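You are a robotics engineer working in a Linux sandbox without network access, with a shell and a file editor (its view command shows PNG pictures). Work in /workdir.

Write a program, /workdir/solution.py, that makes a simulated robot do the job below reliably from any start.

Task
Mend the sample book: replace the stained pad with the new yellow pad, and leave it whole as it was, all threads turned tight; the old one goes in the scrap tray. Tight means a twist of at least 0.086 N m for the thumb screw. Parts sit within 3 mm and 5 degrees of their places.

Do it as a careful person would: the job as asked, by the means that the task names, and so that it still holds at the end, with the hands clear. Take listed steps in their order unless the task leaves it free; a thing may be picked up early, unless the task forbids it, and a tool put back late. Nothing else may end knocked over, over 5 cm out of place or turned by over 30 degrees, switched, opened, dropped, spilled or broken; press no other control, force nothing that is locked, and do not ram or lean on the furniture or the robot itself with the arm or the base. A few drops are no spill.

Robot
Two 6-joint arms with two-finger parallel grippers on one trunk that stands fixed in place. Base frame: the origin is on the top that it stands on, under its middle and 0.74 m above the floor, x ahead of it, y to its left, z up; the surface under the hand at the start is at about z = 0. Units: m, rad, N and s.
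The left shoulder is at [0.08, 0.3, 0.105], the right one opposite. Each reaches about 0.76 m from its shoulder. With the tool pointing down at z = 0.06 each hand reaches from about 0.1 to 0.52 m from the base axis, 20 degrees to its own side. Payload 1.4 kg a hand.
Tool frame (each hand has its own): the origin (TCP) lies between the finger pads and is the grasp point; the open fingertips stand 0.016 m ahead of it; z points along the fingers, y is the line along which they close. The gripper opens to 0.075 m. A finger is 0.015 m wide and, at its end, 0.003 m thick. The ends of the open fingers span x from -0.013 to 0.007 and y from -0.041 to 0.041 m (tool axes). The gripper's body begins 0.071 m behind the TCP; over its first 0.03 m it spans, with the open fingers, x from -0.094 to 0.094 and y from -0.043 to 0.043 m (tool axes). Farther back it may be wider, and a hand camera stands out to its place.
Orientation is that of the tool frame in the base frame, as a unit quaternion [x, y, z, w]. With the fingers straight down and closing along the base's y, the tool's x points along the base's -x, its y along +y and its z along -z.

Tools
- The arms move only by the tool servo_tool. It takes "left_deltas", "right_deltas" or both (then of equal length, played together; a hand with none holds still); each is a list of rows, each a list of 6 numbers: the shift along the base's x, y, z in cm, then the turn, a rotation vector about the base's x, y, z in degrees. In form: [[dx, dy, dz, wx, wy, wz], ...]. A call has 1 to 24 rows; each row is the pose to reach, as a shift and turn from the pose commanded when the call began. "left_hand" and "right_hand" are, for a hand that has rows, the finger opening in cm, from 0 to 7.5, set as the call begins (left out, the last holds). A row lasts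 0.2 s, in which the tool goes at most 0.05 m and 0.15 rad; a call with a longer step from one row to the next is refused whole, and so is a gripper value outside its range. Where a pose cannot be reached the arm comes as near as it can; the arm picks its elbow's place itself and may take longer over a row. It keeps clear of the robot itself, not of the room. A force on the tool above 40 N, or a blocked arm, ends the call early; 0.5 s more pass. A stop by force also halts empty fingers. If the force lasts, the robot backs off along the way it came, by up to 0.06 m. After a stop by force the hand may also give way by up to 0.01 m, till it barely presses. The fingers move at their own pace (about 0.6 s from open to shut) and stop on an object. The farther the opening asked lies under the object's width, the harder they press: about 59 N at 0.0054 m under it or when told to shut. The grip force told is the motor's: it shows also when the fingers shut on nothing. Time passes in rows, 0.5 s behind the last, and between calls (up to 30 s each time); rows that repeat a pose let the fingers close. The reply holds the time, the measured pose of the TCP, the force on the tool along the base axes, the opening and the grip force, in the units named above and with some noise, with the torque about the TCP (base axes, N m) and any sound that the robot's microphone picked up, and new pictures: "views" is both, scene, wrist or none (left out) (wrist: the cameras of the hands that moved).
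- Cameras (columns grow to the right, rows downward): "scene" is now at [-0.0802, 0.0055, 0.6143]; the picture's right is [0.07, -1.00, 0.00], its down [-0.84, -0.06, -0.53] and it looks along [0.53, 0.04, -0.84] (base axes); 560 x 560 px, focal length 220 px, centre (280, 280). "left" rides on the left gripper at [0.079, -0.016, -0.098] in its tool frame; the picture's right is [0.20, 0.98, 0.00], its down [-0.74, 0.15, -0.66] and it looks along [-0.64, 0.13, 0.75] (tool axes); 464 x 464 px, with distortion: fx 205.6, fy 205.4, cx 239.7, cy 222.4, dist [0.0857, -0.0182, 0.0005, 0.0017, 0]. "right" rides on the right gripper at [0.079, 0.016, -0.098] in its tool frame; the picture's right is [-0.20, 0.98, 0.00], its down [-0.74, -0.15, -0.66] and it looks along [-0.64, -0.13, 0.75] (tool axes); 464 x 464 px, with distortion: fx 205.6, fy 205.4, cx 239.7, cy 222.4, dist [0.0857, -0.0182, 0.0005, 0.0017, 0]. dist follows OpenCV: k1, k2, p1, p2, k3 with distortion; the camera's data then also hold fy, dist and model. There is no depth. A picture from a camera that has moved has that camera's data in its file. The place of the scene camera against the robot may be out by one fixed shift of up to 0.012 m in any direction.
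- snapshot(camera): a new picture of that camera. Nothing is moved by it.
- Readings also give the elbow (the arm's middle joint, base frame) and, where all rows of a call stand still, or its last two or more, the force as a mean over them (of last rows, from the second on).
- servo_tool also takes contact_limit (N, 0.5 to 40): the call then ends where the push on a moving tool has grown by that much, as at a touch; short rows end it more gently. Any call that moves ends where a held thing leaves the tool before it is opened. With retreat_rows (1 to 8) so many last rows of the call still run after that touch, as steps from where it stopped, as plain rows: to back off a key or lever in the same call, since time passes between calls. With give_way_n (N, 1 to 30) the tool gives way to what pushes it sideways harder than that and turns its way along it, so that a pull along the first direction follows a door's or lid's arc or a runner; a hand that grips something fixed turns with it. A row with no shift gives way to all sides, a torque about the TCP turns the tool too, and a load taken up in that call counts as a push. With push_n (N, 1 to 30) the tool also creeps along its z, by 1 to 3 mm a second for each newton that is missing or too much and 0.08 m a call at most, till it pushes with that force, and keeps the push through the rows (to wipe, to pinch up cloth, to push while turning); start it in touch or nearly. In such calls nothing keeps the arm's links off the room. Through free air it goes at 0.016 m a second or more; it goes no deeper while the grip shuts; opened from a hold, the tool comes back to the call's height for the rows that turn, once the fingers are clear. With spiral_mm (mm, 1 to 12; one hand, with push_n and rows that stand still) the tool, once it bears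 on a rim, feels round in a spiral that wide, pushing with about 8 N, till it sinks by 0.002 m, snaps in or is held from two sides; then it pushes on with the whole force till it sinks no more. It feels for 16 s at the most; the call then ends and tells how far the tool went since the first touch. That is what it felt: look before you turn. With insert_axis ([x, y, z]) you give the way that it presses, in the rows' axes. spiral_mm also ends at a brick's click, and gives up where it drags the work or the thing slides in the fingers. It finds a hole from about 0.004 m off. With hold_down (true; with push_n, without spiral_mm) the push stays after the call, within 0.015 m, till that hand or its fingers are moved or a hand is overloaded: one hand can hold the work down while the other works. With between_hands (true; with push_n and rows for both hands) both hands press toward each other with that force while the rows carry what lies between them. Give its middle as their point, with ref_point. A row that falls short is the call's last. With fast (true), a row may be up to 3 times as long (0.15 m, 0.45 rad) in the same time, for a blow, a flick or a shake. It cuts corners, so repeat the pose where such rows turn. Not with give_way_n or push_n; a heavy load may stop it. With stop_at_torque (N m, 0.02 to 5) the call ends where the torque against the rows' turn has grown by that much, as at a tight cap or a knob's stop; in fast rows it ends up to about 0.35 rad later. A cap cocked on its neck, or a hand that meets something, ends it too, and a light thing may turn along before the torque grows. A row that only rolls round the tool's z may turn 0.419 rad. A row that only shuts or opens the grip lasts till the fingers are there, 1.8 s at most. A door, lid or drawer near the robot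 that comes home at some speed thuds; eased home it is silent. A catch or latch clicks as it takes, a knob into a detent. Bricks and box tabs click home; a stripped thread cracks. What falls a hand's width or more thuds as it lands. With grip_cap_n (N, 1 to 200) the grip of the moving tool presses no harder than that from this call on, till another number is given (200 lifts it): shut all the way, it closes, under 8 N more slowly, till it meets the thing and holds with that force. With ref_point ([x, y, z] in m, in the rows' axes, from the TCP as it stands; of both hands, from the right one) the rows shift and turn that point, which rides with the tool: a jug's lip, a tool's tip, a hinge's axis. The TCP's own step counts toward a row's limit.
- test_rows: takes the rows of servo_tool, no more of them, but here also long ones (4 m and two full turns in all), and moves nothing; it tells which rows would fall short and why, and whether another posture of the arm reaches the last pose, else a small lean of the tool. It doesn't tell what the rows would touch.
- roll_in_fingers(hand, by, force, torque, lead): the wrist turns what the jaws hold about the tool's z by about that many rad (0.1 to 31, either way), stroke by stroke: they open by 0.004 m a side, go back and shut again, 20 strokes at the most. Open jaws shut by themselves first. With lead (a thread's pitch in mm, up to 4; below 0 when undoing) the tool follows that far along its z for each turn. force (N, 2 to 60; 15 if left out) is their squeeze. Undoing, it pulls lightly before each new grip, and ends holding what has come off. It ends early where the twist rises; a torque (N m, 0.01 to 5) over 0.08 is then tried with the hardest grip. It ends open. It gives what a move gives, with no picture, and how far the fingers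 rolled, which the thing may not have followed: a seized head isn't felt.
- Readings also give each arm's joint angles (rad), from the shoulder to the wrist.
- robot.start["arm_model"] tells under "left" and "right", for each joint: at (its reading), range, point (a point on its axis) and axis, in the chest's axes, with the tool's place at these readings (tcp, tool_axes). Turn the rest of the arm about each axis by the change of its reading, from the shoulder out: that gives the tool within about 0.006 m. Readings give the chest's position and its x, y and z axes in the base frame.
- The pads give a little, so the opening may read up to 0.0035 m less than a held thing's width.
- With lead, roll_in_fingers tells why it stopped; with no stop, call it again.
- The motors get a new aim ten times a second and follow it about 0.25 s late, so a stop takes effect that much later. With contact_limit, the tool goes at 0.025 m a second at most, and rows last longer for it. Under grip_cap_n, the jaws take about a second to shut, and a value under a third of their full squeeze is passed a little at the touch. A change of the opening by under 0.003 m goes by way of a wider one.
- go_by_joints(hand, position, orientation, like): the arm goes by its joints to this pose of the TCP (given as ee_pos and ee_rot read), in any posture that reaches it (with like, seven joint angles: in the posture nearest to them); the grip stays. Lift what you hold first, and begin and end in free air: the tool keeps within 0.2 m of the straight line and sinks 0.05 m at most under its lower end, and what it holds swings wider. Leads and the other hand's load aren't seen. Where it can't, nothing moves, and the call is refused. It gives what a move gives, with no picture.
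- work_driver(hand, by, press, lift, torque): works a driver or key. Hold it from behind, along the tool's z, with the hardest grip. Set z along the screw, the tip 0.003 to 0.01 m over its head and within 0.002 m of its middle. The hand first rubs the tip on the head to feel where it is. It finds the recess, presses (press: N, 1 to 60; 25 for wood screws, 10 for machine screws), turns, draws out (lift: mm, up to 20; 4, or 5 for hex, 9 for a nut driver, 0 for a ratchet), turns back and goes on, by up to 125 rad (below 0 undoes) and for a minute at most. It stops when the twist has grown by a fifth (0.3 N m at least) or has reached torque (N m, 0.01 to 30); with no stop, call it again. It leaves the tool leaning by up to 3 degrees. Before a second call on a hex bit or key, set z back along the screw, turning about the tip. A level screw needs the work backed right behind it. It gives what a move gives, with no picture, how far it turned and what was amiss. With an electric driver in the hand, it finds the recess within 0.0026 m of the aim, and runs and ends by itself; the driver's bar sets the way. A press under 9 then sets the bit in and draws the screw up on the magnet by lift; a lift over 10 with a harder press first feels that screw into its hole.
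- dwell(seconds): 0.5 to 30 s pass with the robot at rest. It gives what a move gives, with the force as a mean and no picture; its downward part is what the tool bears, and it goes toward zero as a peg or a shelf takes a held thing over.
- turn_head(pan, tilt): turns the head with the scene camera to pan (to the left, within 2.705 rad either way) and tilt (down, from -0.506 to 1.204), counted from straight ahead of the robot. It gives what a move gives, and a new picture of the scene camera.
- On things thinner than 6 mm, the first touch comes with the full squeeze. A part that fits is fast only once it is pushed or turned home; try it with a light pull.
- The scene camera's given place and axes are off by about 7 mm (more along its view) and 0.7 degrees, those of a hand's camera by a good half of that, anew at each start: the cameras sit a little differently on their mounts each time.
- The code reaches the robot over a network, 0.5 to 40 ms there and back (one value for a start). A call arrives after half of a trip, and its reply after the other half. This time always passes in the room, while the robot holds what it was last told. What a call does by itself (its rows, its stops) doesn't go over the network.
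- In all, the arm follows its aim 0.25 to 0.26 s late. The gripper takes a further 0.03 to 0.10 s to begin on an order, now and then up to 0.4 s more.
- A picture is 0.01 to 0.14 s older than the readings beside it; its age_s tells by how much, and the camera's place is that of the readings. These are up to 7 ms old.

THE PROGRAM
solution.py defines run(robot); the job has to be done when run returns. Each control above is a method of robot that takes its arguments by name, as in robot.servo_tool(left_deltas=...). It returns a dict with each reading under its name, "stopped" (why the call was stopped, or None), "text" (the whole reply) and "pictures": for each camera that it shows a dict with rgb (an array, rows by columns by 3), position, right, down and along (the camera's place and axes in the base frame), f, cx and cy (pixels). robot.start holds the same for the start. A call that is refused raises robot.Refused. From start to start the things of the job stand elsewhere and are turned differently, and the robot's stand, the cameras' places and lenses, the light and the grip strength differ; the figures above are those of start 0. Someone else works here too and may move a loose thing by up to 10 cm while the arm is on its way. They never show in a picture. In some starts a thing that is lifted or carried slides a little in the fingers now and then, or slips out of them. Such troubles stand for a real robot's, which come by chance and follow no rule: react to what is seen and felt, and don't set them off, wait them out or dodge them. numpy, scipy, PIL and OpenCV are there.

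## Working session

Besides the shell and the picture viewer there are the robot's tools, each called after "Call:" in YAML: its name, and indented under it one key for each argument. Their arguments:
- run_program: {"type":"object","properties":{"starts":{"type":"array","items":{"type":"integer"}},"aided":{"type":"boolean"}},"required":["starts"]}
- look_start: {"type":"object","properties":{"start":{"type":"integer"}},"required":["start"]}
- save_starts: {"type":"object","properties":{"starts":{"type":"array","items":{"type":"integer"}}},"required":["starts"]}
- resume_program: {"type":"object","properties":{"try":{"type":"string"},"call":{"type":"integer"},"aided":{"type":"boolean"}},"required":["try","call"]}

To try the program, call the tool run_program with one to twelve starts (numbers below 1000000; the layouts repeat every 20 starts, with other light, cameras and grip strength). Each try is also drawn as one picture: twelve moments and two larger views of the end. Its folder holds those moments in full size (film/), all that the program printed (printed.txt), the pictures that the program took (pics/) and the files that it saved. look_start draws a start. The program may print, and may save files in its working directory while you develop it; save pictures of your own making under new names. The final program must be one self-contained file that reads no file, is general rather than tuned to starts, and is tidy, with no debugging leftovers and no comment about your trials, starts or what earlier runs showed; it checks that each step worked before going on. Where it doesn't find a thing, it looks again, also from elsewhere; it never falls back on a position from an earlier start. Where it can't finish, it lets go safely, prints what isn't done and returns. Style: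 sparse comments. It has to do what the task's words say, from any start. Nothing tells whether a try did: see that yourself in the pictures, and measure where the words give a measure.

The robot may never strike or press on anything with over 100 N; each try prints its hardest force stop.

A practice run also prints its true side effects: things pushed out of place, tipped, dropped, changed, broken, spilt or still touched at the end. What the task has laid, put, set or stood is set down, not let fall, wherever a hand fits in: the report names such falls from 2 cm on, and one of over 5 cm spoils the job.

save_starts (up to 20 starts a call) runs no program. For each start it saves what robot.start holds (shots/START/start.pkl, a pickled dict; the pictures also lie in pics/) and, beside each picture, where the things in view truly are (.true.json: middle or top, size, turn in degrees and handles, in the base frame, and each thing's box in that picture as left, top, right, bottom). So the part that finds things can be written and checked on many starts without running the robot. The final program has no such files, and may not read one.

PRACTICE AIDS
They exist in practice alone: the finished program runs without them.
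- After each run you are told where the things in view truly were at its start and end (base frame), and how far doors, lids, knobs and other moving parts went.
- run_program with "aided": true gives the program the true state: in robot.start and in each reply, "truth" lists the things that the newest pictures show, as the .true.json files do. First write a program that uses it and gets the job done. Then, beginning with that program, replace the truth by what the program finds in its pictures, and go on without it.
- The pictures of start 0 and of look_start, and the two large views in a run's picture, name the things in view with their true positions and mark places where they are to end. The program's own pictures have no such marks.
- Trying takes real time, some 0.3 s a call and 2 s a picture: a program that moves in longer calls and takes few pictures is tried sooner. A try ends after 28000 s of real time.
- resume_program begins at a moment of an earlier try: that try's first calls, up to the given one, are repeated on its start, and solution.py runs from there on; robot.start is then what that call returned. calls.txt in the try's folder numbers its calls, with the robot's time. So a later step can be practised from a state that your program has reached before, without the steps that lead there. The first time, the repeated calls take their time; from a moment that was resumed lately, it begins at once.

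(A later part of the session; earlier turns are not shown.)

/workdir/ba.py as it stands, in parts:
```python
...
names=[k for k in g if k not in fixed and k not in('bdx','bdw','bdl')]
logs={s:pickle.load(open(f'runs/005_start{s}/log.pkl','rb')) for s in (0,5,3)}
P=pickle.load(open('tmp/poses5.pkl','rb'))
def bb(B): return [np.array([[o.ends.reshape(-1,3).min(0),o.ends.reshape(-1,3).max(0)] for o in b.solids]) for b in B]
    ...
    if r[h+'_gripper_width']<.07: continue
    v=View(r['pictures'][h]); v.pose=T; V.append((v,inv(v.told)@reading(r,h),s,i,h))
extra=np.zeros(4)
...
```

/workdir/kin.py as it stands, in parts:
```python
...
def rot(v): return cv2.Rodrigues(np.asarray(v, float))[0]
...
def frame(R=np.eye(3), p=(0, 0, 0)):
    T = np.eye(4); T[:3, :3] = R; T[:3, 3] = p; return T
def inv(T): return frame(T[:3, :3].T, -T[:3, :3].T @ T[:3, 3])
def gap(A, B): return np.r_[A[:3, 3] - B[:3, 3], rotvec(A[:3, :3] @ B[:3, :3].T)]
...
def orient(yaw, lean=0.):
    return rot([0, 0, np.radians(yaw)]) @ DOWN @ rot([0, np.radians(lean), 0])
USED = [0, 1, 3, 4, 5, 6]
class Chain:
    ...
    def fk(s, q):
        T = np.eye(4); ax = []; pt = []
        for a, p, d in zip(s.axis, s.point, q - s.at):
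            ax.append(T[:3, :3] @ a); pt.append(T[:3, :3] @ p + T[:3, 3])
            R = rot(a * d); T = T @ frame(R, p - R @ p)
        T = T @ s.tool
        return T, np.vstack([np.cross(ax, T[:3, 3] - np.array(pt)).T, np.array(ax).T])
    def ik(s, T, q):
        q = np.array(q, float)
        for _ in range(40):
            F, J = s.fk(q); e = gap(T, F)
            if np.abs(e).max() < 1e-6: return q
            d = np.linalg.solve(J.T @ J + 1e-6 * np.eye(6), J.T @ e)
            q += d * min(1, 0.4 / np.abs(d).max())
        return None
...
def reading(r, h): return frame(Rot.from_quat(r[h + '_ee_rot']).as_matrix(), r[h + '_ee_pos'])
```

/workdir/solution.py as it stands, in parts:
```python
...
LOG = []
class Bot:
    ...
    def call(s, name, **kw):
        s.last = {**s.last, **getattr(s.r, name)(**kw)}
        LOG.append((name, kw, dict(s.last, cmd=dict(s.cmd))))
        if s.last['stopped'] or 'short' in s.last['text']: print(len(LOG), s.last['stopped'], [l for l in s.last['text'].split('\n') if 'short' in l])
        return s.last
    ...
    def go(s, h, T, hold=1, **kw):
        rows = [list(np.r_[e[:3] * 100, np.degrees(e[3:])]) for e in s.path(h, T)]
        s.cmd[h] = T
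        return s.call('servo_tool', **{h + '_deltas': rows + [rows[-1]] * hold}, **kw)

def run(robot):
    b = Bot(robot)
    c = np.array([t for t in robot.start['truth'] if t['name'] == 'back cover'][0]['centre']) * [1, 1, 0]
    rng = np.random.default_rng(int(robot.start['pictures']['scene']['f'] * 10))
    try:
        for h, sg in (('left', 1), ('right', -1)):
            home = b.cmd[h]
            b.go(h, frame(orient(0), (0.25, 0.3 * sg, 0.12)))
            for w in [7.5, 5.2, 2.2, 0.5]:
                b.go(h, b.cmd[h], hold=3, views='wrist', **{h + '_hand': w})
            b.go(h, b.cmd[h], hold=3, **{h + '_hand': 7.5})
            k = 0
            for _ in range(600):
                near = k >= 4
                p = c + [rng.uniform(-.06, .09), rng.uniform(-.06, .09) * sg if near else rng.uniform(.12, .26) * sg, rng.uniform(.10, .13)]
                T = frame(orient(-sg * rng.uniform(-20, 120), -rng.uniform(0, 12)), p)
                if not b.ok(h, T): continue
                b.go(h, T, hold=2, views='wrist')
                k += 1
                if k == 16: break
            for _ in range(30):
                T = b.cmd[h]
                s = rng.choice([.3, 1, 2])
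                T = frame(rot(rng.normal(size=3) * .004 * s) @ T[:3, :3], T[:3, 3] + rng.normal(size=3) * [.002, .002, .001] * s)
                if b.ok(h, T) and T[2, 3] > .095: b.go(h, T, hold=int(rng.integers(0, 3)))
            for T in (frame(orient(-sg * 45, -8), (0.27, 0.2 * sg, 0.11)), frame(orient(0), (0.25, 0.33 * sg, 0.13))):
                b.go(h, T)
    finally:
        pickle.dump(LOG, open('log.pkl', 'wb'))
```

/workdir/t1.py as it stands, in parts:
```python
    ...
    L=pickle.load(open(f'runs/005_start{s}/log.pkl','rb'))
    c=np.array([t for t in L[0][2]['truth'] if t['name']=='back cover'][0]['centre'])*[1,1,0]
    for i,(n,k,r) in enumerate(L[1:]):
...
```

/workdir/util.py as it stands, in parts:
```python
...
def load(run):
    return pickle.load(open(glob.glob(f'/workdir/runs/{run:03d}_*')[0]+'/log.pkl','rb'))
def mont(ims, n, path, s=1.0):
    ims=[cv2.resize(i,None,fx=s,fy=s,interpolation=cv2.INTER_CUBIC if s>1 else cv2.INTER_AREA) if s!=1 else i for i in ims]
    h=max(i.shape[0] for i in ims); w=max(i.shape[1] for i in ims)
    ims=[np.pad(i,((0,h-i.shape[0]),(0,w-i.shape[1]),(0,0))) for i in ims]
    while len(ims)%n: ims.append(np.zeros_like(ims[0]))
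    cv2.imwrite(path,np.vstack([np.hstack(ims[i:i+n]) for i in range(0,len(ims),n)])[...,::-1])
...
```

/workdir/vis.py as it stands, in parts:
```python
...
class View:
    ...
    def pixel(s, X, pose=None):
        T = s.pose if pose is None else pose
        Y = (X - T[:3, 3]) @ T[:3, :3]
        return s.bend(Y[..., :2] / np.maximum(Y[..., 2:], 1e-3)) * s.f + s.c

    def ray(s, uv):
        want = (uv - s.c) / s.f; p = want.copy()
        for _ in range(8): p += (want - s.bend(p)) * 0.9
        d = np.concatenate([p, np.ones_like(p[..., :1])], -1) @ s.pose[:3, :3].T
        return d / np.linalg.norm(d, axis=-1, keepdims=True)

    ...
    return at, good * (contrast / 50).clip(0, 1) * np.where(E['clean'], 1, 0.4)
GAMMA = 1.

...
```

View /workdir/tmp/a.png

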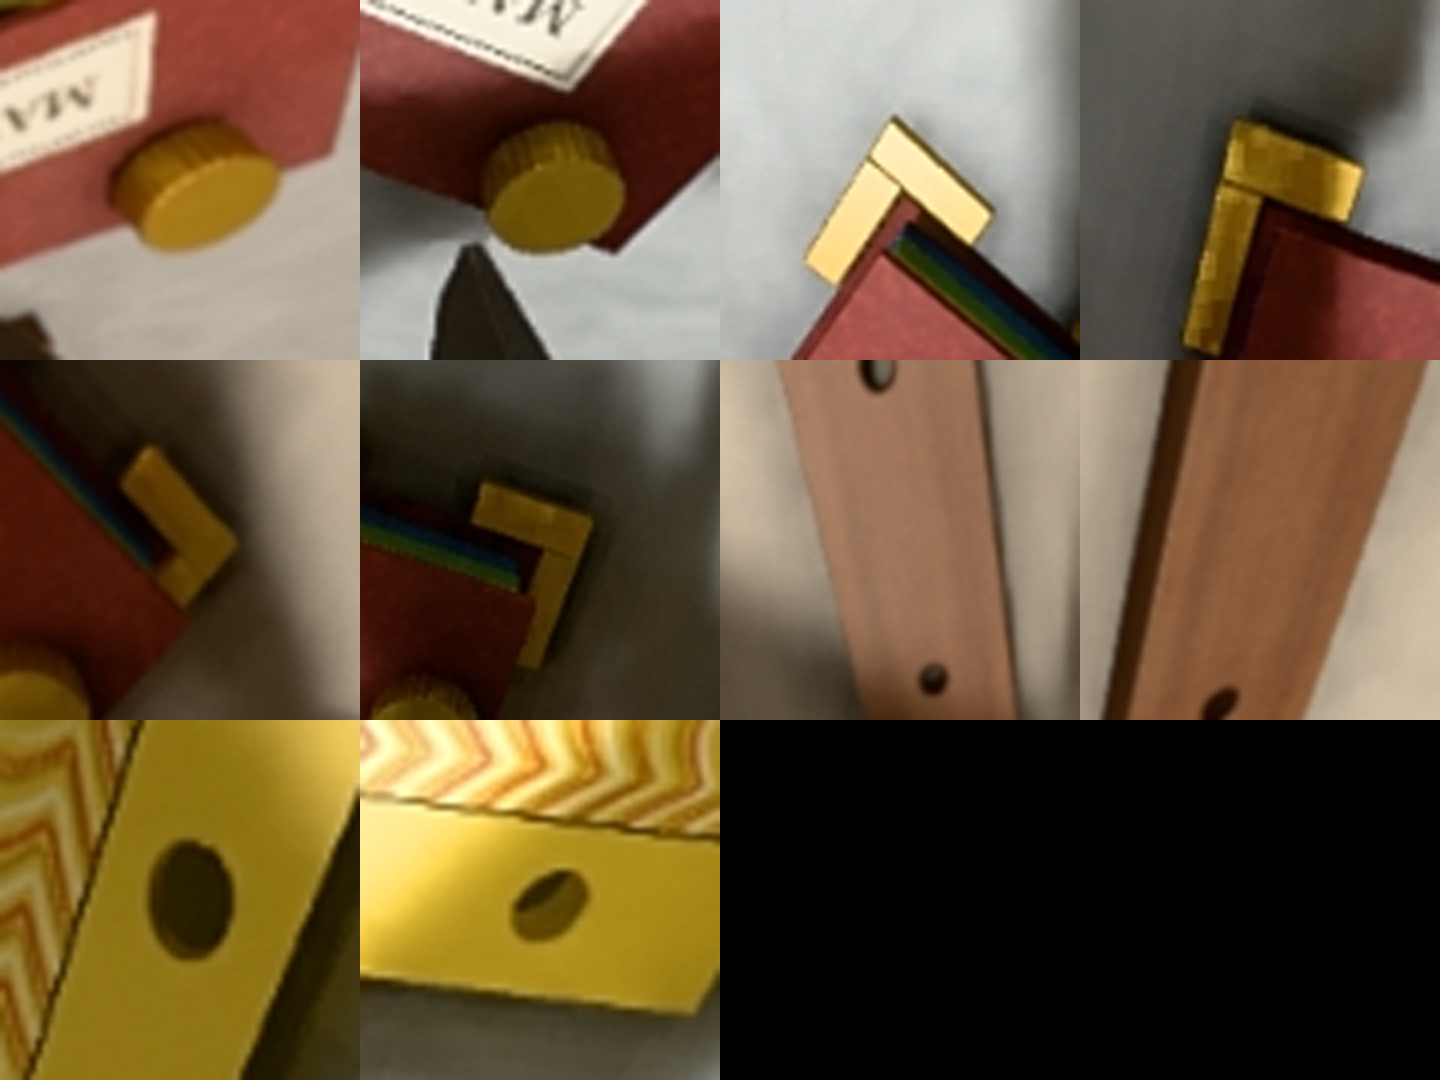

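```bash
cd /workdir; sed -i "s/^GAMMA = 1\./GAMMA = 2.2/" vis.py; python3 - <<'EOF'
import re
s=open('model.py').read()
s=re.sub(r"G = dict\(.*?\)\ndef","""G = dict(restw=10, restl=68, resty1=190, resty2=260, rx0=-60, rx1=30, rx2=120, rx3=40, rx4=130, restz=19.8,
         bx=110, bw=32, bl=90, bz=24, bhy=24, bhd=6.2, bhx=110, gap=1, brw=7.8, brx=24, bry=33, brz=16.7, lx=-10, lw=22.4, ll=100.6,
         cw=58, cl=166, cz=47, pw=52, pl=160, pz=29, phd=7, phx=15, phy=55, sd=21.6, sz=60, sz0=50.5, shx=15, shy=55, bdx=25, bdw=300, bdl=680)
def""",s,flags=re.S)
open('model.py','w').write(s)
EOF
cat > t2.py <<'EOF'
from util import *; from model import *
from scipy.optimize import least_squares
np.set_printoptions(precision=2,suppress=True,linewidth=170)
logs={s:pickle.load(open(f'runs/005_start{s}/log.pkl','rb')) for s in (0,5,3)}
P=pickle.load(open('tmp/poses5.pkl','rb'))
for s,L in logs.items():
  c=np.array([t for t in L[0][2]['truth'] if t['name']=='back cover'][0]['centre'])*[1,1,0]
  for h in ('left','right'):
    C=Chain(L[0][2],h); D=[]
    for ss,i,hh,T,_ in P:
        if ss!=s or hh!=h: continue
        r=L[i][2]; v=View(r['pictures'][h]); R=reading(r,h)
        q=C.ik(R,np.array(r[h+'_joint angles'])[USED]); qc=C.ik(r['cmd'][h],q)
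        r0=L[i-1][2]; q0=np.array(r0[h+'_joint angles'])[USED]
        # gravity lever proxies
        F,J=C.fk(q); cm=F[:3,:3]@[-.04,0,-.11]; tq=J[2]+(np.cross(J[3:].T,cm))[:,2]
        D.append((q,np.tanh((q-q0)/.01),inv(R)@v.told,frame(p=c)@T,tq))
    def res(x,mode):
        o=[]
        for q,sg,M,T,tq in D:
            F=C.fk(q+x[:6]+(mode>0)*x[12:18]*sg+(mode>1)*x[18:24]*tq)[0]@M@frame(rot(x[9:12]),x[6:9])
            F=frame(p=x[24:27])@F
            o.append(gap(F@inv(M),T@inv(M))*np.repeat([1000,300],3))
        return np.r_[np.ravel(o)/.3,x[:6]/.04,x[6:9]/.003,x[9:12]/.005,x[12:18]/.02,x[18:24]/.2,x[24:27]/.001]
    for mode in (0,1,2):
        f=least_squares(res,np.zeros(27),args=(mode,)); e=f.fun[:-27].reshape(-1,6)*.3
        print(s,h,mode,'rms mm,deg',e.std(0)*np.repeat([1,57.3/300],3))
    x=f.x; print('     off',np.degrees(x[:6]),'mount',x[6:9]*1000,np.degrees(x[9:12]),'\n     lash',np.degrees(x[12:18]),'sag',x[18:24],x[24:27]*1000)
EOF
python3 t2.py
```

```text
0 left 0 rms mm,deg [0.78 1.05 0.78 0.34 0.17 0.21]
0 left 1 rms mm,deg [0.57 0.64 0.68 0.32 0.16 0.06]
0 left 2 rms mm,deg [0.49 0.58 0.63 0.29 0.1  0.06]
     off [-0.44 -0.2   3.65  4.87 -0.23  0.9 ] mount [-0.38 -0.15 -7.63] [0.05 0.35 0.3 ] 
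     lash [-0.18 -0.08  0.02  0.   -0.14 -0.05] sag [ 0.   -0.02  0.24 -0.62  0.08  0.01] [20.48  2.19 -0.86]
0 right 0 rms mm,deg [1.24 1.61 2.31 0.73 0.66 0.24]
0 right 1 rms mm,deg [1.04 1.38 2.32 0.72 0.66 0.14]
0 right 2 rms mm,deg [1.18 1.88 2.3  0.7  0.39 0.15]
     off [-0.13 -3.56  8.11 -1.11 -0.62  2.65] mount [-3.01 -2.27 -6.38] [-0.01  0.27  0.28] 
     lash [-0.16  0.01  0.16  0.05  0.06 -0.11] sag [ 0.   -0.11  0.42 -0.88 -0.25  0.02] [ 1.45 -1.    1.29]
5 left 0 rms mm,deg [0.31 0.65 0.35 0.28 0.15 0.21]
5 left 1 rms mm,deg [0.27 0.31 0.3  0.26 0.14 0.07]
5 left 2 rms mm,deg [0.26 0.26 0.34 0.25 0.1  0.07]
     off [ 0.77 -1.09  1.48 -0.34  3.72 -3.03] mount [1.1  4.98 3.4 ] [-0.22  0.08  0.18] 
     lash [-0.18 -0.05 -0.01 -0.02 -0.06 -0.04] sag [ 0.   -0.03  0.07 -0.12 -0.58 -0.01] [ 0.01 -7.19 -0.94]
5 right 0 rms mm,deg [3.47 2.71 2.23 0.35 0.13 0.25]
5 right 1 rms mm,deg [3.48 2.31 2.07 0.34 0.15 0.11]
5 right 2 rms mm,deg [3.14 2.39 1.9  0.28 0.24 0.12]
     off [-2.46 -0.08 -9.87  3.59 -0.94  3.29] mount [ -0.84 -17.67  21.44] [-0.11  0.09  0.06] 
     lash [-0.2  -0.18 -0.25 -0.15 -0.12 -0.08] sag [ 0.   -0.05 -0.15  0.81 -0.34 -0.02] [-32.43   2.41  -5.48]
3 left 0 rms mm,deg [0.9  0.9  0.9  0.37 0.2  0.2 ]
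3 left 1 rms mm,deg [0.57 0.61 0.55 0.33 0.2  0.07]
3 left 2 rms mm,deg [0.58 0.48 0.42 0.28 0.15 0.07]
     off [ 0.42 -1.33  2.63  1.06  1.    0.88] mount [ 2.85  2.85 -5.9 ] [-0.45  0.05  0.05] 
     lash [-0.17 -0.16 -0.    0.   -0.24 -0.07] sag [ 0.   -0.06  0.13 -0.15  0.42  0.  ] [ 7.2   0.44 -1.23]
3 right 0 rms mm,deg [0.62 0.87 0.95 0.34 0.17 0.2 ]
3 right 1 rms mm,deg [0.36 0.57 0.91 0.33 0.17 0.05]
3 right 2 rms mm,deg [0.37 0.38 0.78 0.28 0.12 0.05]
     off [ 0.24 -1.34  0.12 -0.01  0.17  2.39] mount [-1.24 -0.74 -2.43] [-0.25 -0.28 -0.15] 
     lash [-0.13 -0.07 -0.04 -0.1  -0.18 -0.11] sag [ 0.   -0.06 -0.   -0.05  0.15  0.  ] [ 0.7  -1.39 -0.78]
```

```bash
cd /workdir; cat > t3.py <<'EOF'
from util import *; from model import *
np.set_printoptions(precision=1,suppress=True,linewidth=170,formatter={'float':lambda x:'%6.1f'%x})
L=pickle.load(open(f'runs/005_start0/log.pkl','rb')); h='left'
C=Chain(L[0][2],h); q0=None
for i,(n,k,r) in enumerate(L[1:54]):
    q=C.ik(reading(r,h),np.array(r[h+'_joint angles'])[USED]); qc=C.ik(r['cmd'][h],q)
    if q0 is not None and i>12: print('%2d'%i,len(k[h+'_deltas']),'moved',(q-q0)*1000,'cmd-q',(qc-q)*1000,r[h+'_ft_force'])
    q0=q
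EOF
python3 t3.py
```

```text
13 7 moved [-166.8  208.2 -226.8   27.5    5.4 -554.2] cmd-q [   0.4   14.2  -10.3    6.9   12.0   -6.3] [-6.4, 4.8, -3.4]
14 18 moved [-169.7   -3.0  -16.5  -60.6   71.8 1616.0] cmd-q [  -2.6  -22.6    7.9   -6.0   10.6   14.4] [5.7, -3.2, 1.9]
15 6 moved [ 179.9  -45.7   45.1    1.0   12.5  104.8] cmd-q [   7.8  -14.8    0.1   -0.6   10.4   15.9] [4.7, -3.2, 1.3]
16 6 moved [-236.7   12.3  -44.2  -11.1   15.7   48.3] cmd-q [   7.0   29.3  -42.2   23.6   12.6   21.2] [-6.3, 3.7, -3.2]
17 10 moved [ 500.5   68.8  -71.0   32.8  -37.8 -298.6] cmd-q [   1.3   18.3  -12.0    3.1   -5.8  -13.0] [-4.9, 7.4, -3.8]
18 6 moved [-172.7  -17.9   24.2  -37.7  -44.8 -344.0] cmd-q [  -2.2  -22.5    7.6   -8.2   -6.0  -10.9] [4.9, -6.8, 2.8]
19 12 moved [-242.2    0.7   11.6  -18.8  148.6  916.4] cmd-q [  -6.6   13.1   -9.2    8.2    9.1   12.0] [-6.8, 3.9, -3.6]
20 14 moved [ 307.6  -47.5  148.6   45.9 -120.5 -1012.6] cmd-q [   3.7  -27.6   21.5    3.7   -9.8  -12.8] [5.1, -6.2, 2.1]
21 6 moved [-127.9   -9.6  -20.1  -40.9  -98.8 -547.5] cmd-q [  -1.5    7.5  -27.2   -4.8   -7.9   -6.7] [-5.0, 4.4, -2.6]
22 1 moved [   0.6    1.7   -3.4   -8.4   -0.2    1.0] cmd-q [   1.4   -4.0   -9.1   -8.1   -2.8   -3.4] [-0.4, -0.7, 0.1]
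23 2 moved [  13.6   -1.0    7.3   -1.0    0.8    3.4] cmd-q [   5.2  -23.1    4.1    4.1   -0.5    9.3] [5.1, -4.2, 1.4]
24 3 moved [  -0.0  -17.7   23.6   -0.1    0.1    1.1] cmd-q [   3.4  -15.7   -4.7    1.8    2.8    5.5] [6.0, -4.3, 1.3]
25 1 moved [   1.8    1.8   -1.9    2.0   -1.8    0.3] cmd-q [   5.7  -18.9   -2.4    1.4    0.4   12.1] [5.0, -4.2, 2.8]
26 2 moved [   2.9    1.2   -1.9    4.2    0.3    7.0] cmd-q [   3.5  -16.4   -9.8    6.3    0.2   11.3] [-0.4, -0.1, -2.6]
27 1 moved [  -4.0   -1.8   -3.5    1.4    0.0    3.2] cmd-q [  -2.1    1.9  -18.6    7.4   -4.5   14.3] [-3.4, 2.3, -3.2]
28 2 moved [  -0.4    1.1   -1.6    0.3    0.2    5.3] cmd-q [  -1.4    4.8  -15.2    3.0   -4.0   10.9] [-3.0, 3.3, -2.5]
29 3 moved [  -1.9   -1.0    1.2   -2.2   -2.1   -0.2] cmd-q [  -1.0    1.5   -8.4    1.6   -4.4    8.3] [-2.1, 1.8, -1.5]
30 3 moved [   0.7    0.2    0.2   -0.3    0.1   -0.8] cmd-q [  -0.7    4.3  -11.8   -0.6   -4.4    9.8] [-4.0, 3.1, -2.6]
31 2 moved [   5.8    7.9  -21.5    6.4    0.9   18.9] cmd-q [   6.2   18.0  -15.7    9.8   -4.2   10.1] [-5.8, 5.5, -3.4]
32 3 moved [  -0.3    1.2   -2.6    7.5   -0.1   -0.5] cmd-q [   4.7   16.8  -17.7   10.1   -8.4    6.6] [-5.9, 6.1, -3.5]
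33 3 moved [   0.0    0.7   -1.8    1.1    0.0    0.0] cmd-q [   3.6   11.5   -8.7    5.9   -9.1    4.4] [-4.0, 3.6, -2.8]
34 2 moved [  -2.4    1.7   -3.8    2.2   -2.1    0.5] cmd-q [   2.5    4.7   -0.5    7.8   -5.6    1.1] [-0.3, -0.3, 1.1]
35 1 moved [ -19.2   -3.0    4.5   -0.3   -0.8   -5.0] cmd-q [  -5.1    0.4   10.5   10.3   -9.5   -9.7] [0.1, -1.7, 0.6]
36 1 moved [  -7.8    0.2   15.0    1.3   -0.1   -2.9] cmd-q [  -1.8  -20.9   15.6   -4.7   -1.9   -7.6] [3.9, -5.1, 1.7]
37 2 moved [  -0.0   -0.6    0.9   -0.3   -0.0   -0.0] cmd-q [  -5.5  -20.0   15.7   -3.3   -4.1  -10.2] [3.2, -3.5, 1.7]
38 1 moved [  -5.7    0.1  -22.1    8.3    1.5   -2.3] cmd-q [  -6.3   14.0  -20.6   15.1    2.2   -9.6] [-5.8, 4.0, -2.4]
39 2 moved [  -0.7    0.9   -5.4    4.5   -0.0   -0.7] cmd-q [  -4.2   10.3  -10.4    7.4    3.0   -8.7] [-3.3, 2.8, -1.4]
40 2 moved [   0.7    0.2  -15.2   17.0    1.9   -3.7] cmd-q [  -2.8   20.4  -22.6   14.4   12.4   -8.8] [-5.8, 5.2, -3.1]
41 3 moved [   2.0   -1.5    0.8   -1.0   -2.2   -6.3] cmd-q [   0.3    1.5    4.2    6.7    5.6   -3.7] [0.3, -0.9, 0.7]
42 3 moved [  15.8    1.6   -1.7   -0.8    4.8    4.2] cmd-q [   6.3    7.7   -0.4    7.3   11.1    5.1] [1.2, 0.5, 0.4]
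43 2 moved [   0.6    1.3   -0.8    1.5    1.9   -1.0] cmd-q [   5.2   14.0  -10.5    8.8   11.2    1.6] [-3.6, 4.4, -1.0]
44 2 moved [  22.2   16.2  -17.8    2.2   -1.0    8.1] cmd-q [   1.7   17.5  -22.3   13.9    0.5    4.4] [-5.5, 5.5, -3.4]
45 1 moved [  -3.3    0.8   -1.9    1.4    1.9   -2.0] cmd-q [  -2.3   13.4   -9.2    2.1    7.1   -5.6] [-5.3, 4.4, -2.2]
46 1 moved [   4.7   -2.1   19.6   -4.1    6.4    9.6] cmd-q [   9.3  -20.7   22.4  -14.7   13.6   11.1] [4.7, -3.9, 2.2]
47 3 moved [   3.0    3.8    1.3    4.7    2.1    3.9] cmd-q [   7.7  -26.7   22.7  -18.9   11.5    9.0] [6.4, -4.7, 1.2]
48 1 moved [   3.5  -10.9   21.0  -14.2    4.0   -0.6] cmd-q [   5.6  -26.2   15.9  -14.2    9.6    7.4] [7.2, -5.2, 1.7]
49 3 moved [   0.7   -4.4    8.2   -3.8    0.0    0.7] cmd-q [   5.1  -20.7    4.1   -9.0    7.3    6.1] [4.1, -4.2, 0.9]
50 2 moved [  -0.8    0.6   -1.0    0.5   -2.0   -0.8] cmd-q [   6.4  -21.5    6.5   -9.8    9.3    8.0] [4.8, -4.4, 1.3]
51 1 moved [   1.2   -1.5    1.8   -2.4    2.1    1.2] cmd-q [   6.6  -23.5    8.6   -7.9    8.3    9.0] [6.2, -5.4, 1.8]
52 8 moved [-295.8 -575.4  662.8 -158.7   19.7  411.6] cmd-q [   0.1  -16.9   17.1  -12.9   10.8   19.6] [2.5, -3.1, 2.9]
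```

```bash
cd /workdir; python3 - <<'EOF'
s=open('solution.py').read()
s=s[:s.index('def run(robot)')]
open('dev0.py','w').write(s)
s+='''
BAND = np.array([6, 22, 20, 10, 10, 11]) / 1000
def run(robot):
    b = Bot(robot); h = 'left'; C = b.C[h]
    rng = np.random.default_rng(1)
    def joints(Q, tag, **kw):
        A = b.cmd[h]; T = [C.fk(q)[0] for q in Q]
        rows = [list(gap(t, A) * np.repeat([100, 180 / np.pi], 3)) for t in T]
        b.cmd[h] = T[-1]
        r = b.call('servo_tool', left_deltas=rows, **kw)
        LOG[-1][2]['tag'] = tag; LOG[-1][2]['qc'] = Q[-1]
    try:
        b.go('left', frame(orient(0), (0.27, 0.2, 0.12)))
        b.go('left', frame(orient(-90), (0.31, 0.04, 0.10)))
        q0 = C.ik(b.cmd[h], C.at)
        for k in np.r_[np.arange(0, 2.2, .1), np.arange(2.2, -2.2, -.1), np.arange(-2.2, 2.01, .1)]:
            joints([q0 + BAND * k], 'stair')
        for mode in range(5):
            for _ in range(10):
                q = q0 + rng.normal(size=6) * .003
                amp = [np.linspace(1.5, .5, 12), np.linspace(1.8, .6, 22), np.repeat(np.linspace(1.3, .5, 11), 2), np.full(12, 1.), np.full(22, .8)][mode]
                sign = (-1.) ** (np.arange(len(amp)) // (2 if mode == 2 else 1))
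                joints([q + BAND * a * s for a, s in zip(amp, sign)] + [q], 'dither%d' % mode)
        b.go('left', frame(orient(0), (0.27, 0.08, 0.10)), left_hand=2.2)
        b.go('right', frame(orient(0), (0.27, -0.22, 0.14)))
        b.go('right', frame(orient(90, -20), (0.27, -0.09, 0.13)), hold=2, views='wrist')
        b.go('right', frame(orient(80, -25), (0.28, -0.06, 0.13)), hold=2, views='wrist')
        b.go('right', frame(orient(90, -20), (0.27, -0.14, 0.13)))
        b.go('left', frame(orient(-90), (0.27, 0.08, 0.09)))
        b.go('right', frame(orient(90, -25), (0.27, -0.11, 0.13)), hold=2, views='wrist')
        b.call('snapshot', camera='scene')
    finally:
        pickle.dump(LOG, open('log.pkl', 'wb'))
'''
open('solution.py','w').write(s)
EOF
```

```text
(no output)
```

Call:
run_program:
  starts: [2]

```text
start 2: the program crashed; ended at 86 s after 112 calls; force stops 0; side effects: none; picture: runs/006_start2/film.png
truly, at the start (base frame, m): blue pad middle [0.332, 0.023, 0.02], turned -90.0 degrees; green pad middle [0.332, 0.023, 0.029], turned -90.0 degrees; yellow pad middle [0.272, 0.248, 0.025], turned -90.0 degrees; titled cover middle [0.332, 0.023, 0.045], turned -90.0 degrees; thumb screw middle [0.347, 0.078, 0.049], turned -90.0 degrees; thumb screw middle [0.347, -0.032, 0.049], turned -90.0 degrees; stained pad middle [0.332, 0.023, 0.038], turned -90.0 degrees; scrap tray top [0.277, -0.202, 0.016], turned -90.0 degrees; scrap tray middle [0.277, -0.202, 0.023], turned -90.0 degrees; grey work board middle [0.357, 0.023, 0.012], turned -90.0 degrees; leaflet middle [0.637, 0.113, 0.133], turned -87.0 degrees; back cover middle [0.332, 0.023, 0.029], turned -90.0 degrees; blue paste cloth middle [0.282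, -0.62, 0.027], its own corners [[0.344, -0.62, 0.015], [0.302, -0.696, 0.006], [0.351, -0.654, 0.006], [0.242, -0.529, 0.001]], 20% lying open; rag tray middle [0.387, -0.632, 0.007], turned -90.0 degrees; yellow duster middle [0.514, -0.643, 0.024], its own corners [[0.421, -0.615, 0.007], [0.455, -0.665, 0.006], [0.565, -0.721, 0.006], [0.52, -0.542, 0.016]], 25% lying open
truly, at the end (base frame, m): blue pad middle [0.332, 0.023, 0.02], turned -90.0 degrees; green pad middle [0.332, 0.023, 0.029], turned -90.0 degrees; yellow pad middle [0.272, 0.248, 0.025], turned -90.0 degrees; titled cover middle [0.332, 0.023, 0.045], turned -90.0 degrees; thumb screw middle [0.347, 0.078, 0.049], turned -90.0 degrees; stained pad middle [0.332, 0.023, 0.038], turned -90.0 degrees; scrap tray top [0.277, -0.202, 0.016], turned -90.0 degrees; back cover middle [0.332, 0.023, 0.029], turned -90.0 degrees; grey work board middle [0.357, 0.023, 0.012], turned -90.0 degrees; scrap tray middle [0.277, -0.202, 0.023], turned -90.0 degrees; leaflet middle [0.637, 0.113, 0.133], turned -87.0 degrees; blue paste cloth middle [0.282, -0.62, 0.027], its own corners [[0.344, -0.62, 0.015], [0.302, -0.696, 0.006], [0.351, -0.654, 0.006], [0.242, -0.529, 0.001]], 20% lying open; rag tray middle [0.387, -0.632, 0.007], turned -90.0 degrees; yellow duster middle [0.514, -0.643, 0.024], its own corners [[0.421, -0.615, 0.007], [0.455, -0.665, 0.006], [0.565, -0.721, 0.006], [0.52, -0.542, 0.016]], 25% lying open
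Traceback (most recent call last):
  File "solution.py", line 52, in run
    joints([q + BAND * a * s for a, s in zip(amp, sign)] + [q], 'dither%d' % mode)
    ~~~~~~^^^^^^^^^^^^^^^^^^^^^^^^^^^^^^^^^^^^^^^^^^^^^^^^^^^^^^^^^^^^^^^^^^^^^^^^
  File "solution.py", line 39, in joints
    r = b.call('servo_tool', left_deltas=rows, **kw)
  File "solution.py", line 14, in call
    s.last = {**s.last, **getattr(s.r, name)(**kw)}
                          ~~~~~~~~~~~~~~~~~~^^^^^^
Refused: row 2 steps farther than a row can; nothing moved
```

```bash
cd /workdir; cat > t3.py <<'EOF'
from util import *; from model import *
import sys
np.set_printoptions(precision=1,suppress=True,linewidth=170,formatter={'float':lambda x:'%6.1f'%x})
L=load(int(sys.argv[1])); h='left'
C=Chain(L[0][2],h)
im=np.full((600,1200,3),255,np.uint8); S=[]
for i,(n,k,r) in enumerate(L[1:]):
    if 'tag' not in r: continue
    q=C.ik(reading(r,h),np.array(r[h+'_joint angles'])[USED])
    if r['tag']=='stair': S.append((r['qc'],q))
    else: print(r['tag'],(r['qc']-q)*1000,gap(reading(r,h),r['cmd'][h])*1000)
if S:
  S=np.array(S); S=S-S[0,0]
  for j in range(6):
    o=np.array([200+400*(j%3),150+300*(j//3)]); m=abs(S[:,0,j]).max()
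    cv2.putText(im,'j%d range %.0f'%(j+1,m*1000),tuple(o-[190,130]),0,.5,(0,0,0))
    cv2.line(im,tuple(o-[180,-140]),tuple(o+[180,-140]),(200,200,200))
    pts=(S[:,:,j]/m*[180,-140]+o).astype(np.int32); cv2.polylines(im,[pts],False,(255,0,0))
    for p in pts: cv2.circle(im,tuple(p),2,(0,0,255),-1)
  cv2.imwrite('tmp/a.png',im)
EOF
python3 t3.py 6
```

```text
(no output)
```

View /workdir/tmp/a.png

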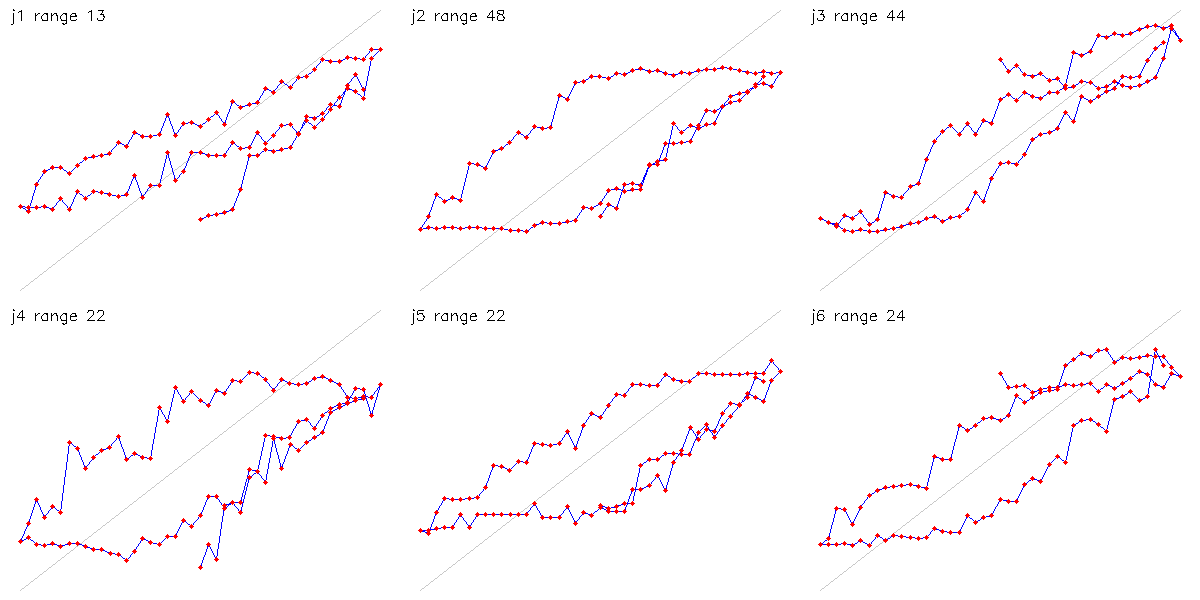

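```bash
cd /workdir; cat >> kin.py <<'EOF'
def angles(C, r, h):
    q = np.array(r[h + '_joint angles'])[USED]
    F, J = C.fk(q)
    w = np.repeat([1 / 1e-4, 1 / 8e-4], 3)
    A = np.vstack([J * w[:, None], np.eye(6) / 5e-4])
    return q + np.linalg.lstsq(A, np.r_[gap(reading(r, h), F) * w, np.zeros(6)], rcond=None)[0]
EOF
sed -i "s/q=C.ik(reading(r,h),np.array(r\[h+'_joint angles'\])\[USED\])/q=angles(C,r,h)/" t3.py; python3 t3.py 6
python3 - <<'EOF'
s=open('/workdir/solution.py').read()
s=s.replace("[6, 22, 20, 10, 10, 11]","[6, 22, -18, 10, 10, 11]").replace("for k in np.r_[np.arange(0, 2.2, .1), np.arange(2.2, -2.2, -.1), np.arange(-2.2, 2.01, .1)]:","for k in []:").replace("range(10)","range(8)")
open('/workdir/solution.py','w').write(s)
EOF
```

```text
(no output)
```

View /workdir/tmp/a.png

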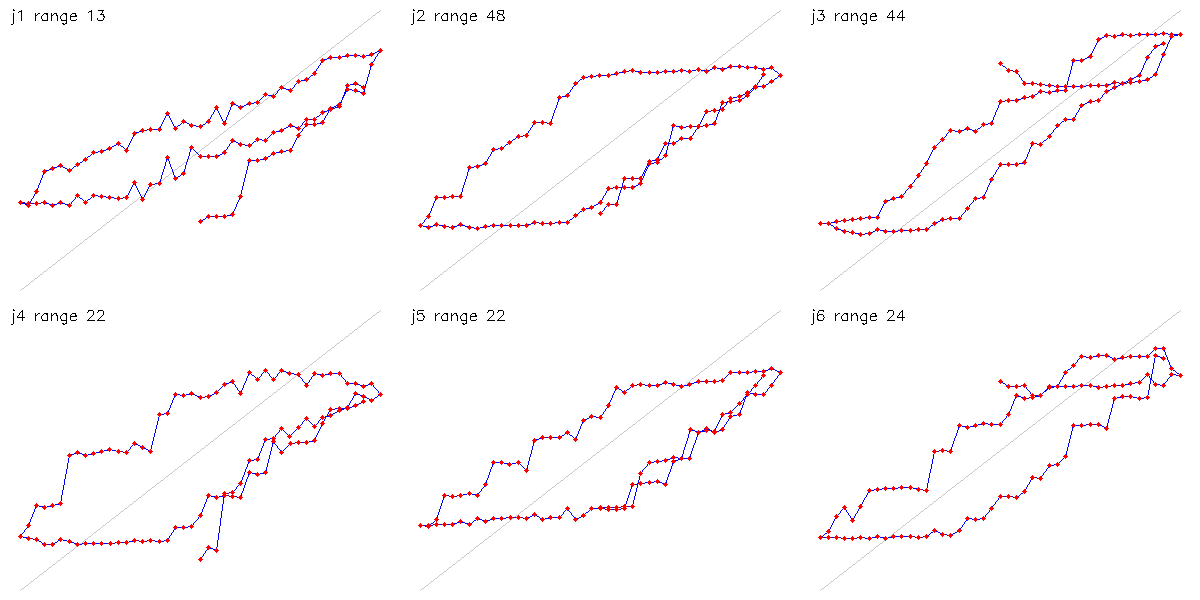

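Call:
run_program:
  starts: [2]
  aided: true

```text
start 2: the program ran to its end; ended at 195 s after 50 calls; force stops 0; side effects: none; picture: runs/007_start2/film.png
truly, at the start (base frame, m): blue pad middle [0.332, 0.023, 0.02], turned -90.0 degrees; green pad middle [0.332, 0.023, 0.029], turned -90.0 degrees; yellow pad middle [0.272, 0.248, 0.025], turned -90.0 degrees; titled cover middle [0.332, 0.023, 0.045], turned -90.0 degrees; thumb screw middle [0.347, 0.078, 0.049], turned -90.0 degrees; thumb screw middle [0.347, -0.032, 0.049], turned -90.0 degrees; stained pad middle [0.332, 0.023, 0.038], turned -90.0 degrees; scrap tray top [0.277, -0.202, 0.016], turned -90.0 degrees; scrap tray middle [0.277, -0.202, 0.023], turned -90.0 degrees; grey work board middle [0.357, 0.023, 0.012], turned -90.0 degrees; leaflet middle [0.637, 0.113, 0.133], turned -87.0 degrees; back cover middle [0.332, 0.023, 0.029], turned -90.0 degrees; blue paste cloth middle [0.282, -0.62, 0.027], its own corners [[0.344, -0.62, 0.015], [0.302, -0.696, 0.006], [0.351, -0.654, 0.006], [0.242, -0.529, 0.001]], 20% lying open; rag tray middle [0.387, -0.632, 0.007], turned -90.0 degrees; yellow duster middle [0.514, -0.643, 0.024], its own corners [[0.421, -0.615, 0.007], [0.455, -0.665, 0.006], [0.565, -0.721, 0.006], [0.52, -0.542, 0.016]], 25% lying open
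truly, at the end (base frame, m): blue pad middle [0.332, 0.023, 0.02], turned -90.0 degrees; green pad middle [0.332, 0.023, 0.029], turned -90.0 degrees; yellow pad middle [0.272, 0.248, 0.025], turned -90.0 degrees; titled cover middle [0.332, 0.023, 0.045], turned -90.0 degrees; thumb screw middle [0.347, 0.078, 0.049], turned -90.0 degrees; thumb screw middle [0.347, -0.032, 0.049], turned -90.0 degrees; stained pad middle [0.332, 0.023, 0.038], turned -90.0 degrees; scrap tray top [0.277, -0.202, 0.016], turned -90.0 degrees; back cover middle [0.332, 0.023, 0.029], turned -90.0 degrees; grey work board middle [0.357, 0.023, 0.012], turned -90.0 degrees; scrap tray middle [0.277, -0.202, 0.023], turned -90.0 degrees; leaflet middle [0.637, 0.113, 0.133], turned -87.0 degrees
```

```bash
cd /workdir; python3 t3.py 7; python3 -c "
from util import *
L=load(7)
ims=[r['pictures']['right']['rgb'] for n,k,r in L[1:] if 'right' in r['pictures']]
mont([i[190:350,160:320] for i in ims],3,'tmp/a.png',3.5)"
```

```text
dither0 [   4.2    5.0  -10.1    6.7    6.5   -3.1] [  -0.4    1.0   -0.9   -5.6    3.8    8.2]
dither0 [   3.1    1.9   -1.8    4.9    4.0   -2.4] [   0.7   -0.2   -0.2   -7.2   -0.9    5.2]
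dither0 [   2.7   -0.0   -4.5    5.4    4.0   -3.0] [   0.1    0.2   -1.4   -4.2    1.6    5.7]
dither0 [   4.4    0.6    1.0    0.9    7.7   -1.2] [   0.4   -0.0    0.2   -6.9    4.0    5.9]
dither0 [  -2.5   -4.2   -1.5    0.4    2.7   -3.1] [  -1.3   -0.8   -1.8    2.5    5.3   -0.3]
dither0 [   5.1   -2.5   -1.1    4.5    4.0   -1.8] [   1.1    0.3   -1.4   -3.9    1.9    5.8]
dither0 [   0.9   -4.1    0.8   -1.1    1.5   -3.7] [  -0.2    0.2   -1.3    1.3    4.0    3.3]
dither0 [   1.0   -1.8   -3.3    0.2    3.8   -2.2] [  -0.9    0.4   -1.4    2.1    4.7    4.1]
dither1 [   1.0    0.8   -1.7   -0.8    3.7   -3.2] [  -0.7    0.3   -0.3    0.5    3.8    3.3]
dither1 [   2.8   -4.8   -1.8    1.1   -0.2   -1.8] [   0.5    0.9   -2.2    4.2    1.7    6.4]
dither1 [   1.2   -0.2   -7.3   -1.8    2.4   -2.0] [  -1.5    1.6   -1.7    6.7    6.8    4.4]
dither1 [  -0.8    1.1   -8.0    2.0    4.2   -1.6] [  -2.0    0.5   -1.6    0.6    5.5    1.6]
dither1 [  -0.7    1.0   -2.0    3.0    0.6   -4.2] [  -0.4   -0.4   -0.2   -0.9   -1.6    4.8]
dither1 [   0.2   -2.6   -0.3    2.2   -2.8   -2.0] [   0.5    0.0   -1.0    1.9   -1.9    0.4]
dither1 [   2.2    0.5   -3.7    0.3    3.2    2.8] [  -0.2    0.9   -0.8    0.5    5.2   -1.6]
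dither1 [   1.0   -2.2   -3.3    2.3    3.1   -4.4] [  -0.6    0.2   -1.7   -0.4    4.0    6.6]
dither2 [   1.3   -3.1   -6.8    1.8   -0.4    2.2] [  -0.3    1.3   -2.7    6.5    3.3   -0.2]
dither2 [  -0.1   -0.6   -4.9    1.1    0.9    3.2] [  -0.6    0.7   -1.3    3.5    3.5   -2.9]
dither2 [   1.2   -3.3   -4.7    0.9    0.9    2.1] [  -0.4    1.0   -2.3    4.7    3.6   -0.1]
dither2 [  -0.5   -0.5   -4.8    1.7    0.4    1.7] [  -0.7    0.5   -1.3    2.5    0.9   -1.9]
dither2 [  -0.6   -6.0   -1.9    0.8    2.1    0.1] [  -0.6   -0.1   -2.7    4.4    5.2   -0.9]
dither2 [  -4.1   -7.9   -5.4   -1.2   -3.1    0.5] [  -1.9    0.6   -3.8   12.3    4.9   -2.5]
dither2 [  -2.6   -0.4   -7.1    2.6   -2.5   -0.4] [  -1.2    0.4   -1.7    6.6    2.1   -1.2]
dither2 [  -1.8   -6.0   -0.8    2.4   -2.5    0.0] [   0.1   -0.4   -2.2    4.7    1.3   -2.6]
dither3 [   0.1   -3.7    1.9   -0.2   -0.2   -2.4] [   0.2   -0.1   -0.8    1.4   -0.3    2.2]
dither3 [  -0.2   -4.3   -0.7   -2.6   -1.2    4.8] [  -0.3    0.7   -1.5    6.7    3.9   -5.2]
dither3 [  -2.7   -1.9   -4.1    0.3    0.8    0.0] [  -1.6    0.0   -1.6    2.9    3.0   -2.8]
dither3 [  -1.0   -1.7    2.3    1.7    4.1    1.4] [  -0.3   -1.4   -0.2   -4.6    1.5   -2.5]
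dither3 [  -0.7   -1.5   -1.6    0.9   -0.5    1.4] [  -0.2   -0.1   -0.9    3.1    0.1   -2.3]
dither3 [  -3.2   -0.1   -1.1   -3.4    1.4    4.3] [  -1.6   -0.1   -0.2    3.7    3.2   -6.1]
dither3 [   1.2   -1.8   -2.5    6.3    0.6   -0.7] [   0.7   -0.4   -1.3   -2.3   -0.6    2.1]
dither3 [  -1.0   -2.0   -3.9    0.9   -1.4    4.7] [  -0.4    0.5   -1.5    3.9    1.4   -6.0]
dither4 [   0.7   -9.1    0.9   -3.9    1.2    1.3] [  -0.4    0.7   -2.9    7.9    7.9   -0.5]
dither4 [   0.6   -4.6    5.7    4.6   -1.6    2.2] [   1.9   -1.6   -0.5   -3.0   -6.3   -2.3]
dither4 [  -0.9   -1.0   -3.6    5.8   -3.1    0.8] [   0.5   -0.2   -1.3    0.5   -3.3   -4.0]
dither4 [   1.4   -2.8   -0.3   -1.4   -0.7   -2.1] [   0.1    0.9   -1.0    3.6    2.5    2.2]
dither4 [  -0.9   -1.2   -0.7    0.1   -1.4    3.8] [   0.0    0.2   -0.5    1.7    0.2   -6.4]
dither4 [   0.5   -0.8   -1.5   -0.4   -2.2    3.4] [   0.3    0.8   -0.5    2.7   -0.4   -5.3]
dither4 [  -1.7   -2.6    1.4    1.0   -1.5   -2.7] [  -0.1   -0.5   -0.5    0.7   -1.0   -0.2]
dither4 [   1.4    0.5   -3.4    2.8   -2.4   -0.5] [   0.6    0.8   -0.6    0.8   -2.3    1.8]
```

View /workdir/tmp/a.png

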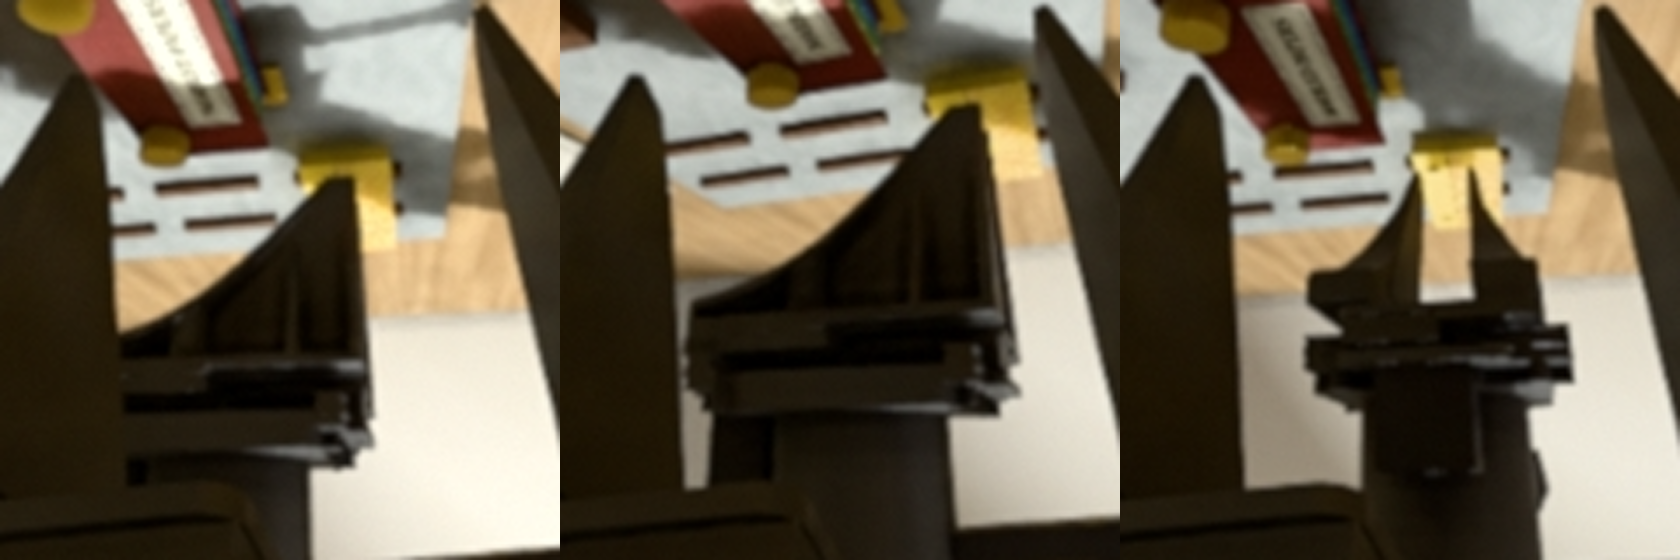

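```bash
cd /workdir; python3 -c "
from util import *; from model import *
acc={}
ims=[]
for s,h in ((3,'left'),(0,'right')):
  L=pickle.load(open(f'runs/005_start{s}/log.pkl','rb'))
  R=[r for n,k,r in L[1:] if h in r['pictures']]
  for r in (R[0],R[2]):
    v=View(r['pictures'][h]); v.pose=inv(reading(r,h))@v.told; w=r[h+'_gripper_width']/2
    im=(255*(v.rgb/255)**.55).astype(np.uint8)[170:330,130:350]; z=4
    im=cv2.resize(im,None,fx=z,fy=z,interpolation=cv2.INTER_CUBIC)
    for sg in (-1,1):
      for zz in (16,0,-20,-40):
        for x in (7,0,-10,-20):
          u=(v.pixel(np.array([x/1000,sg*w,zz/1000]))-[130,170]+.5)*z-.5
          cv2.circle(im,tuple(u.astype(int)),2,{16:(255,0,0),0:(0,255,0),-20:(0,0,255),-40:(255,255,0)}[zz],-1)
    ims.append(im)
mont(ims,2,'tmp/a.png')"
```

```text
(no output)
```

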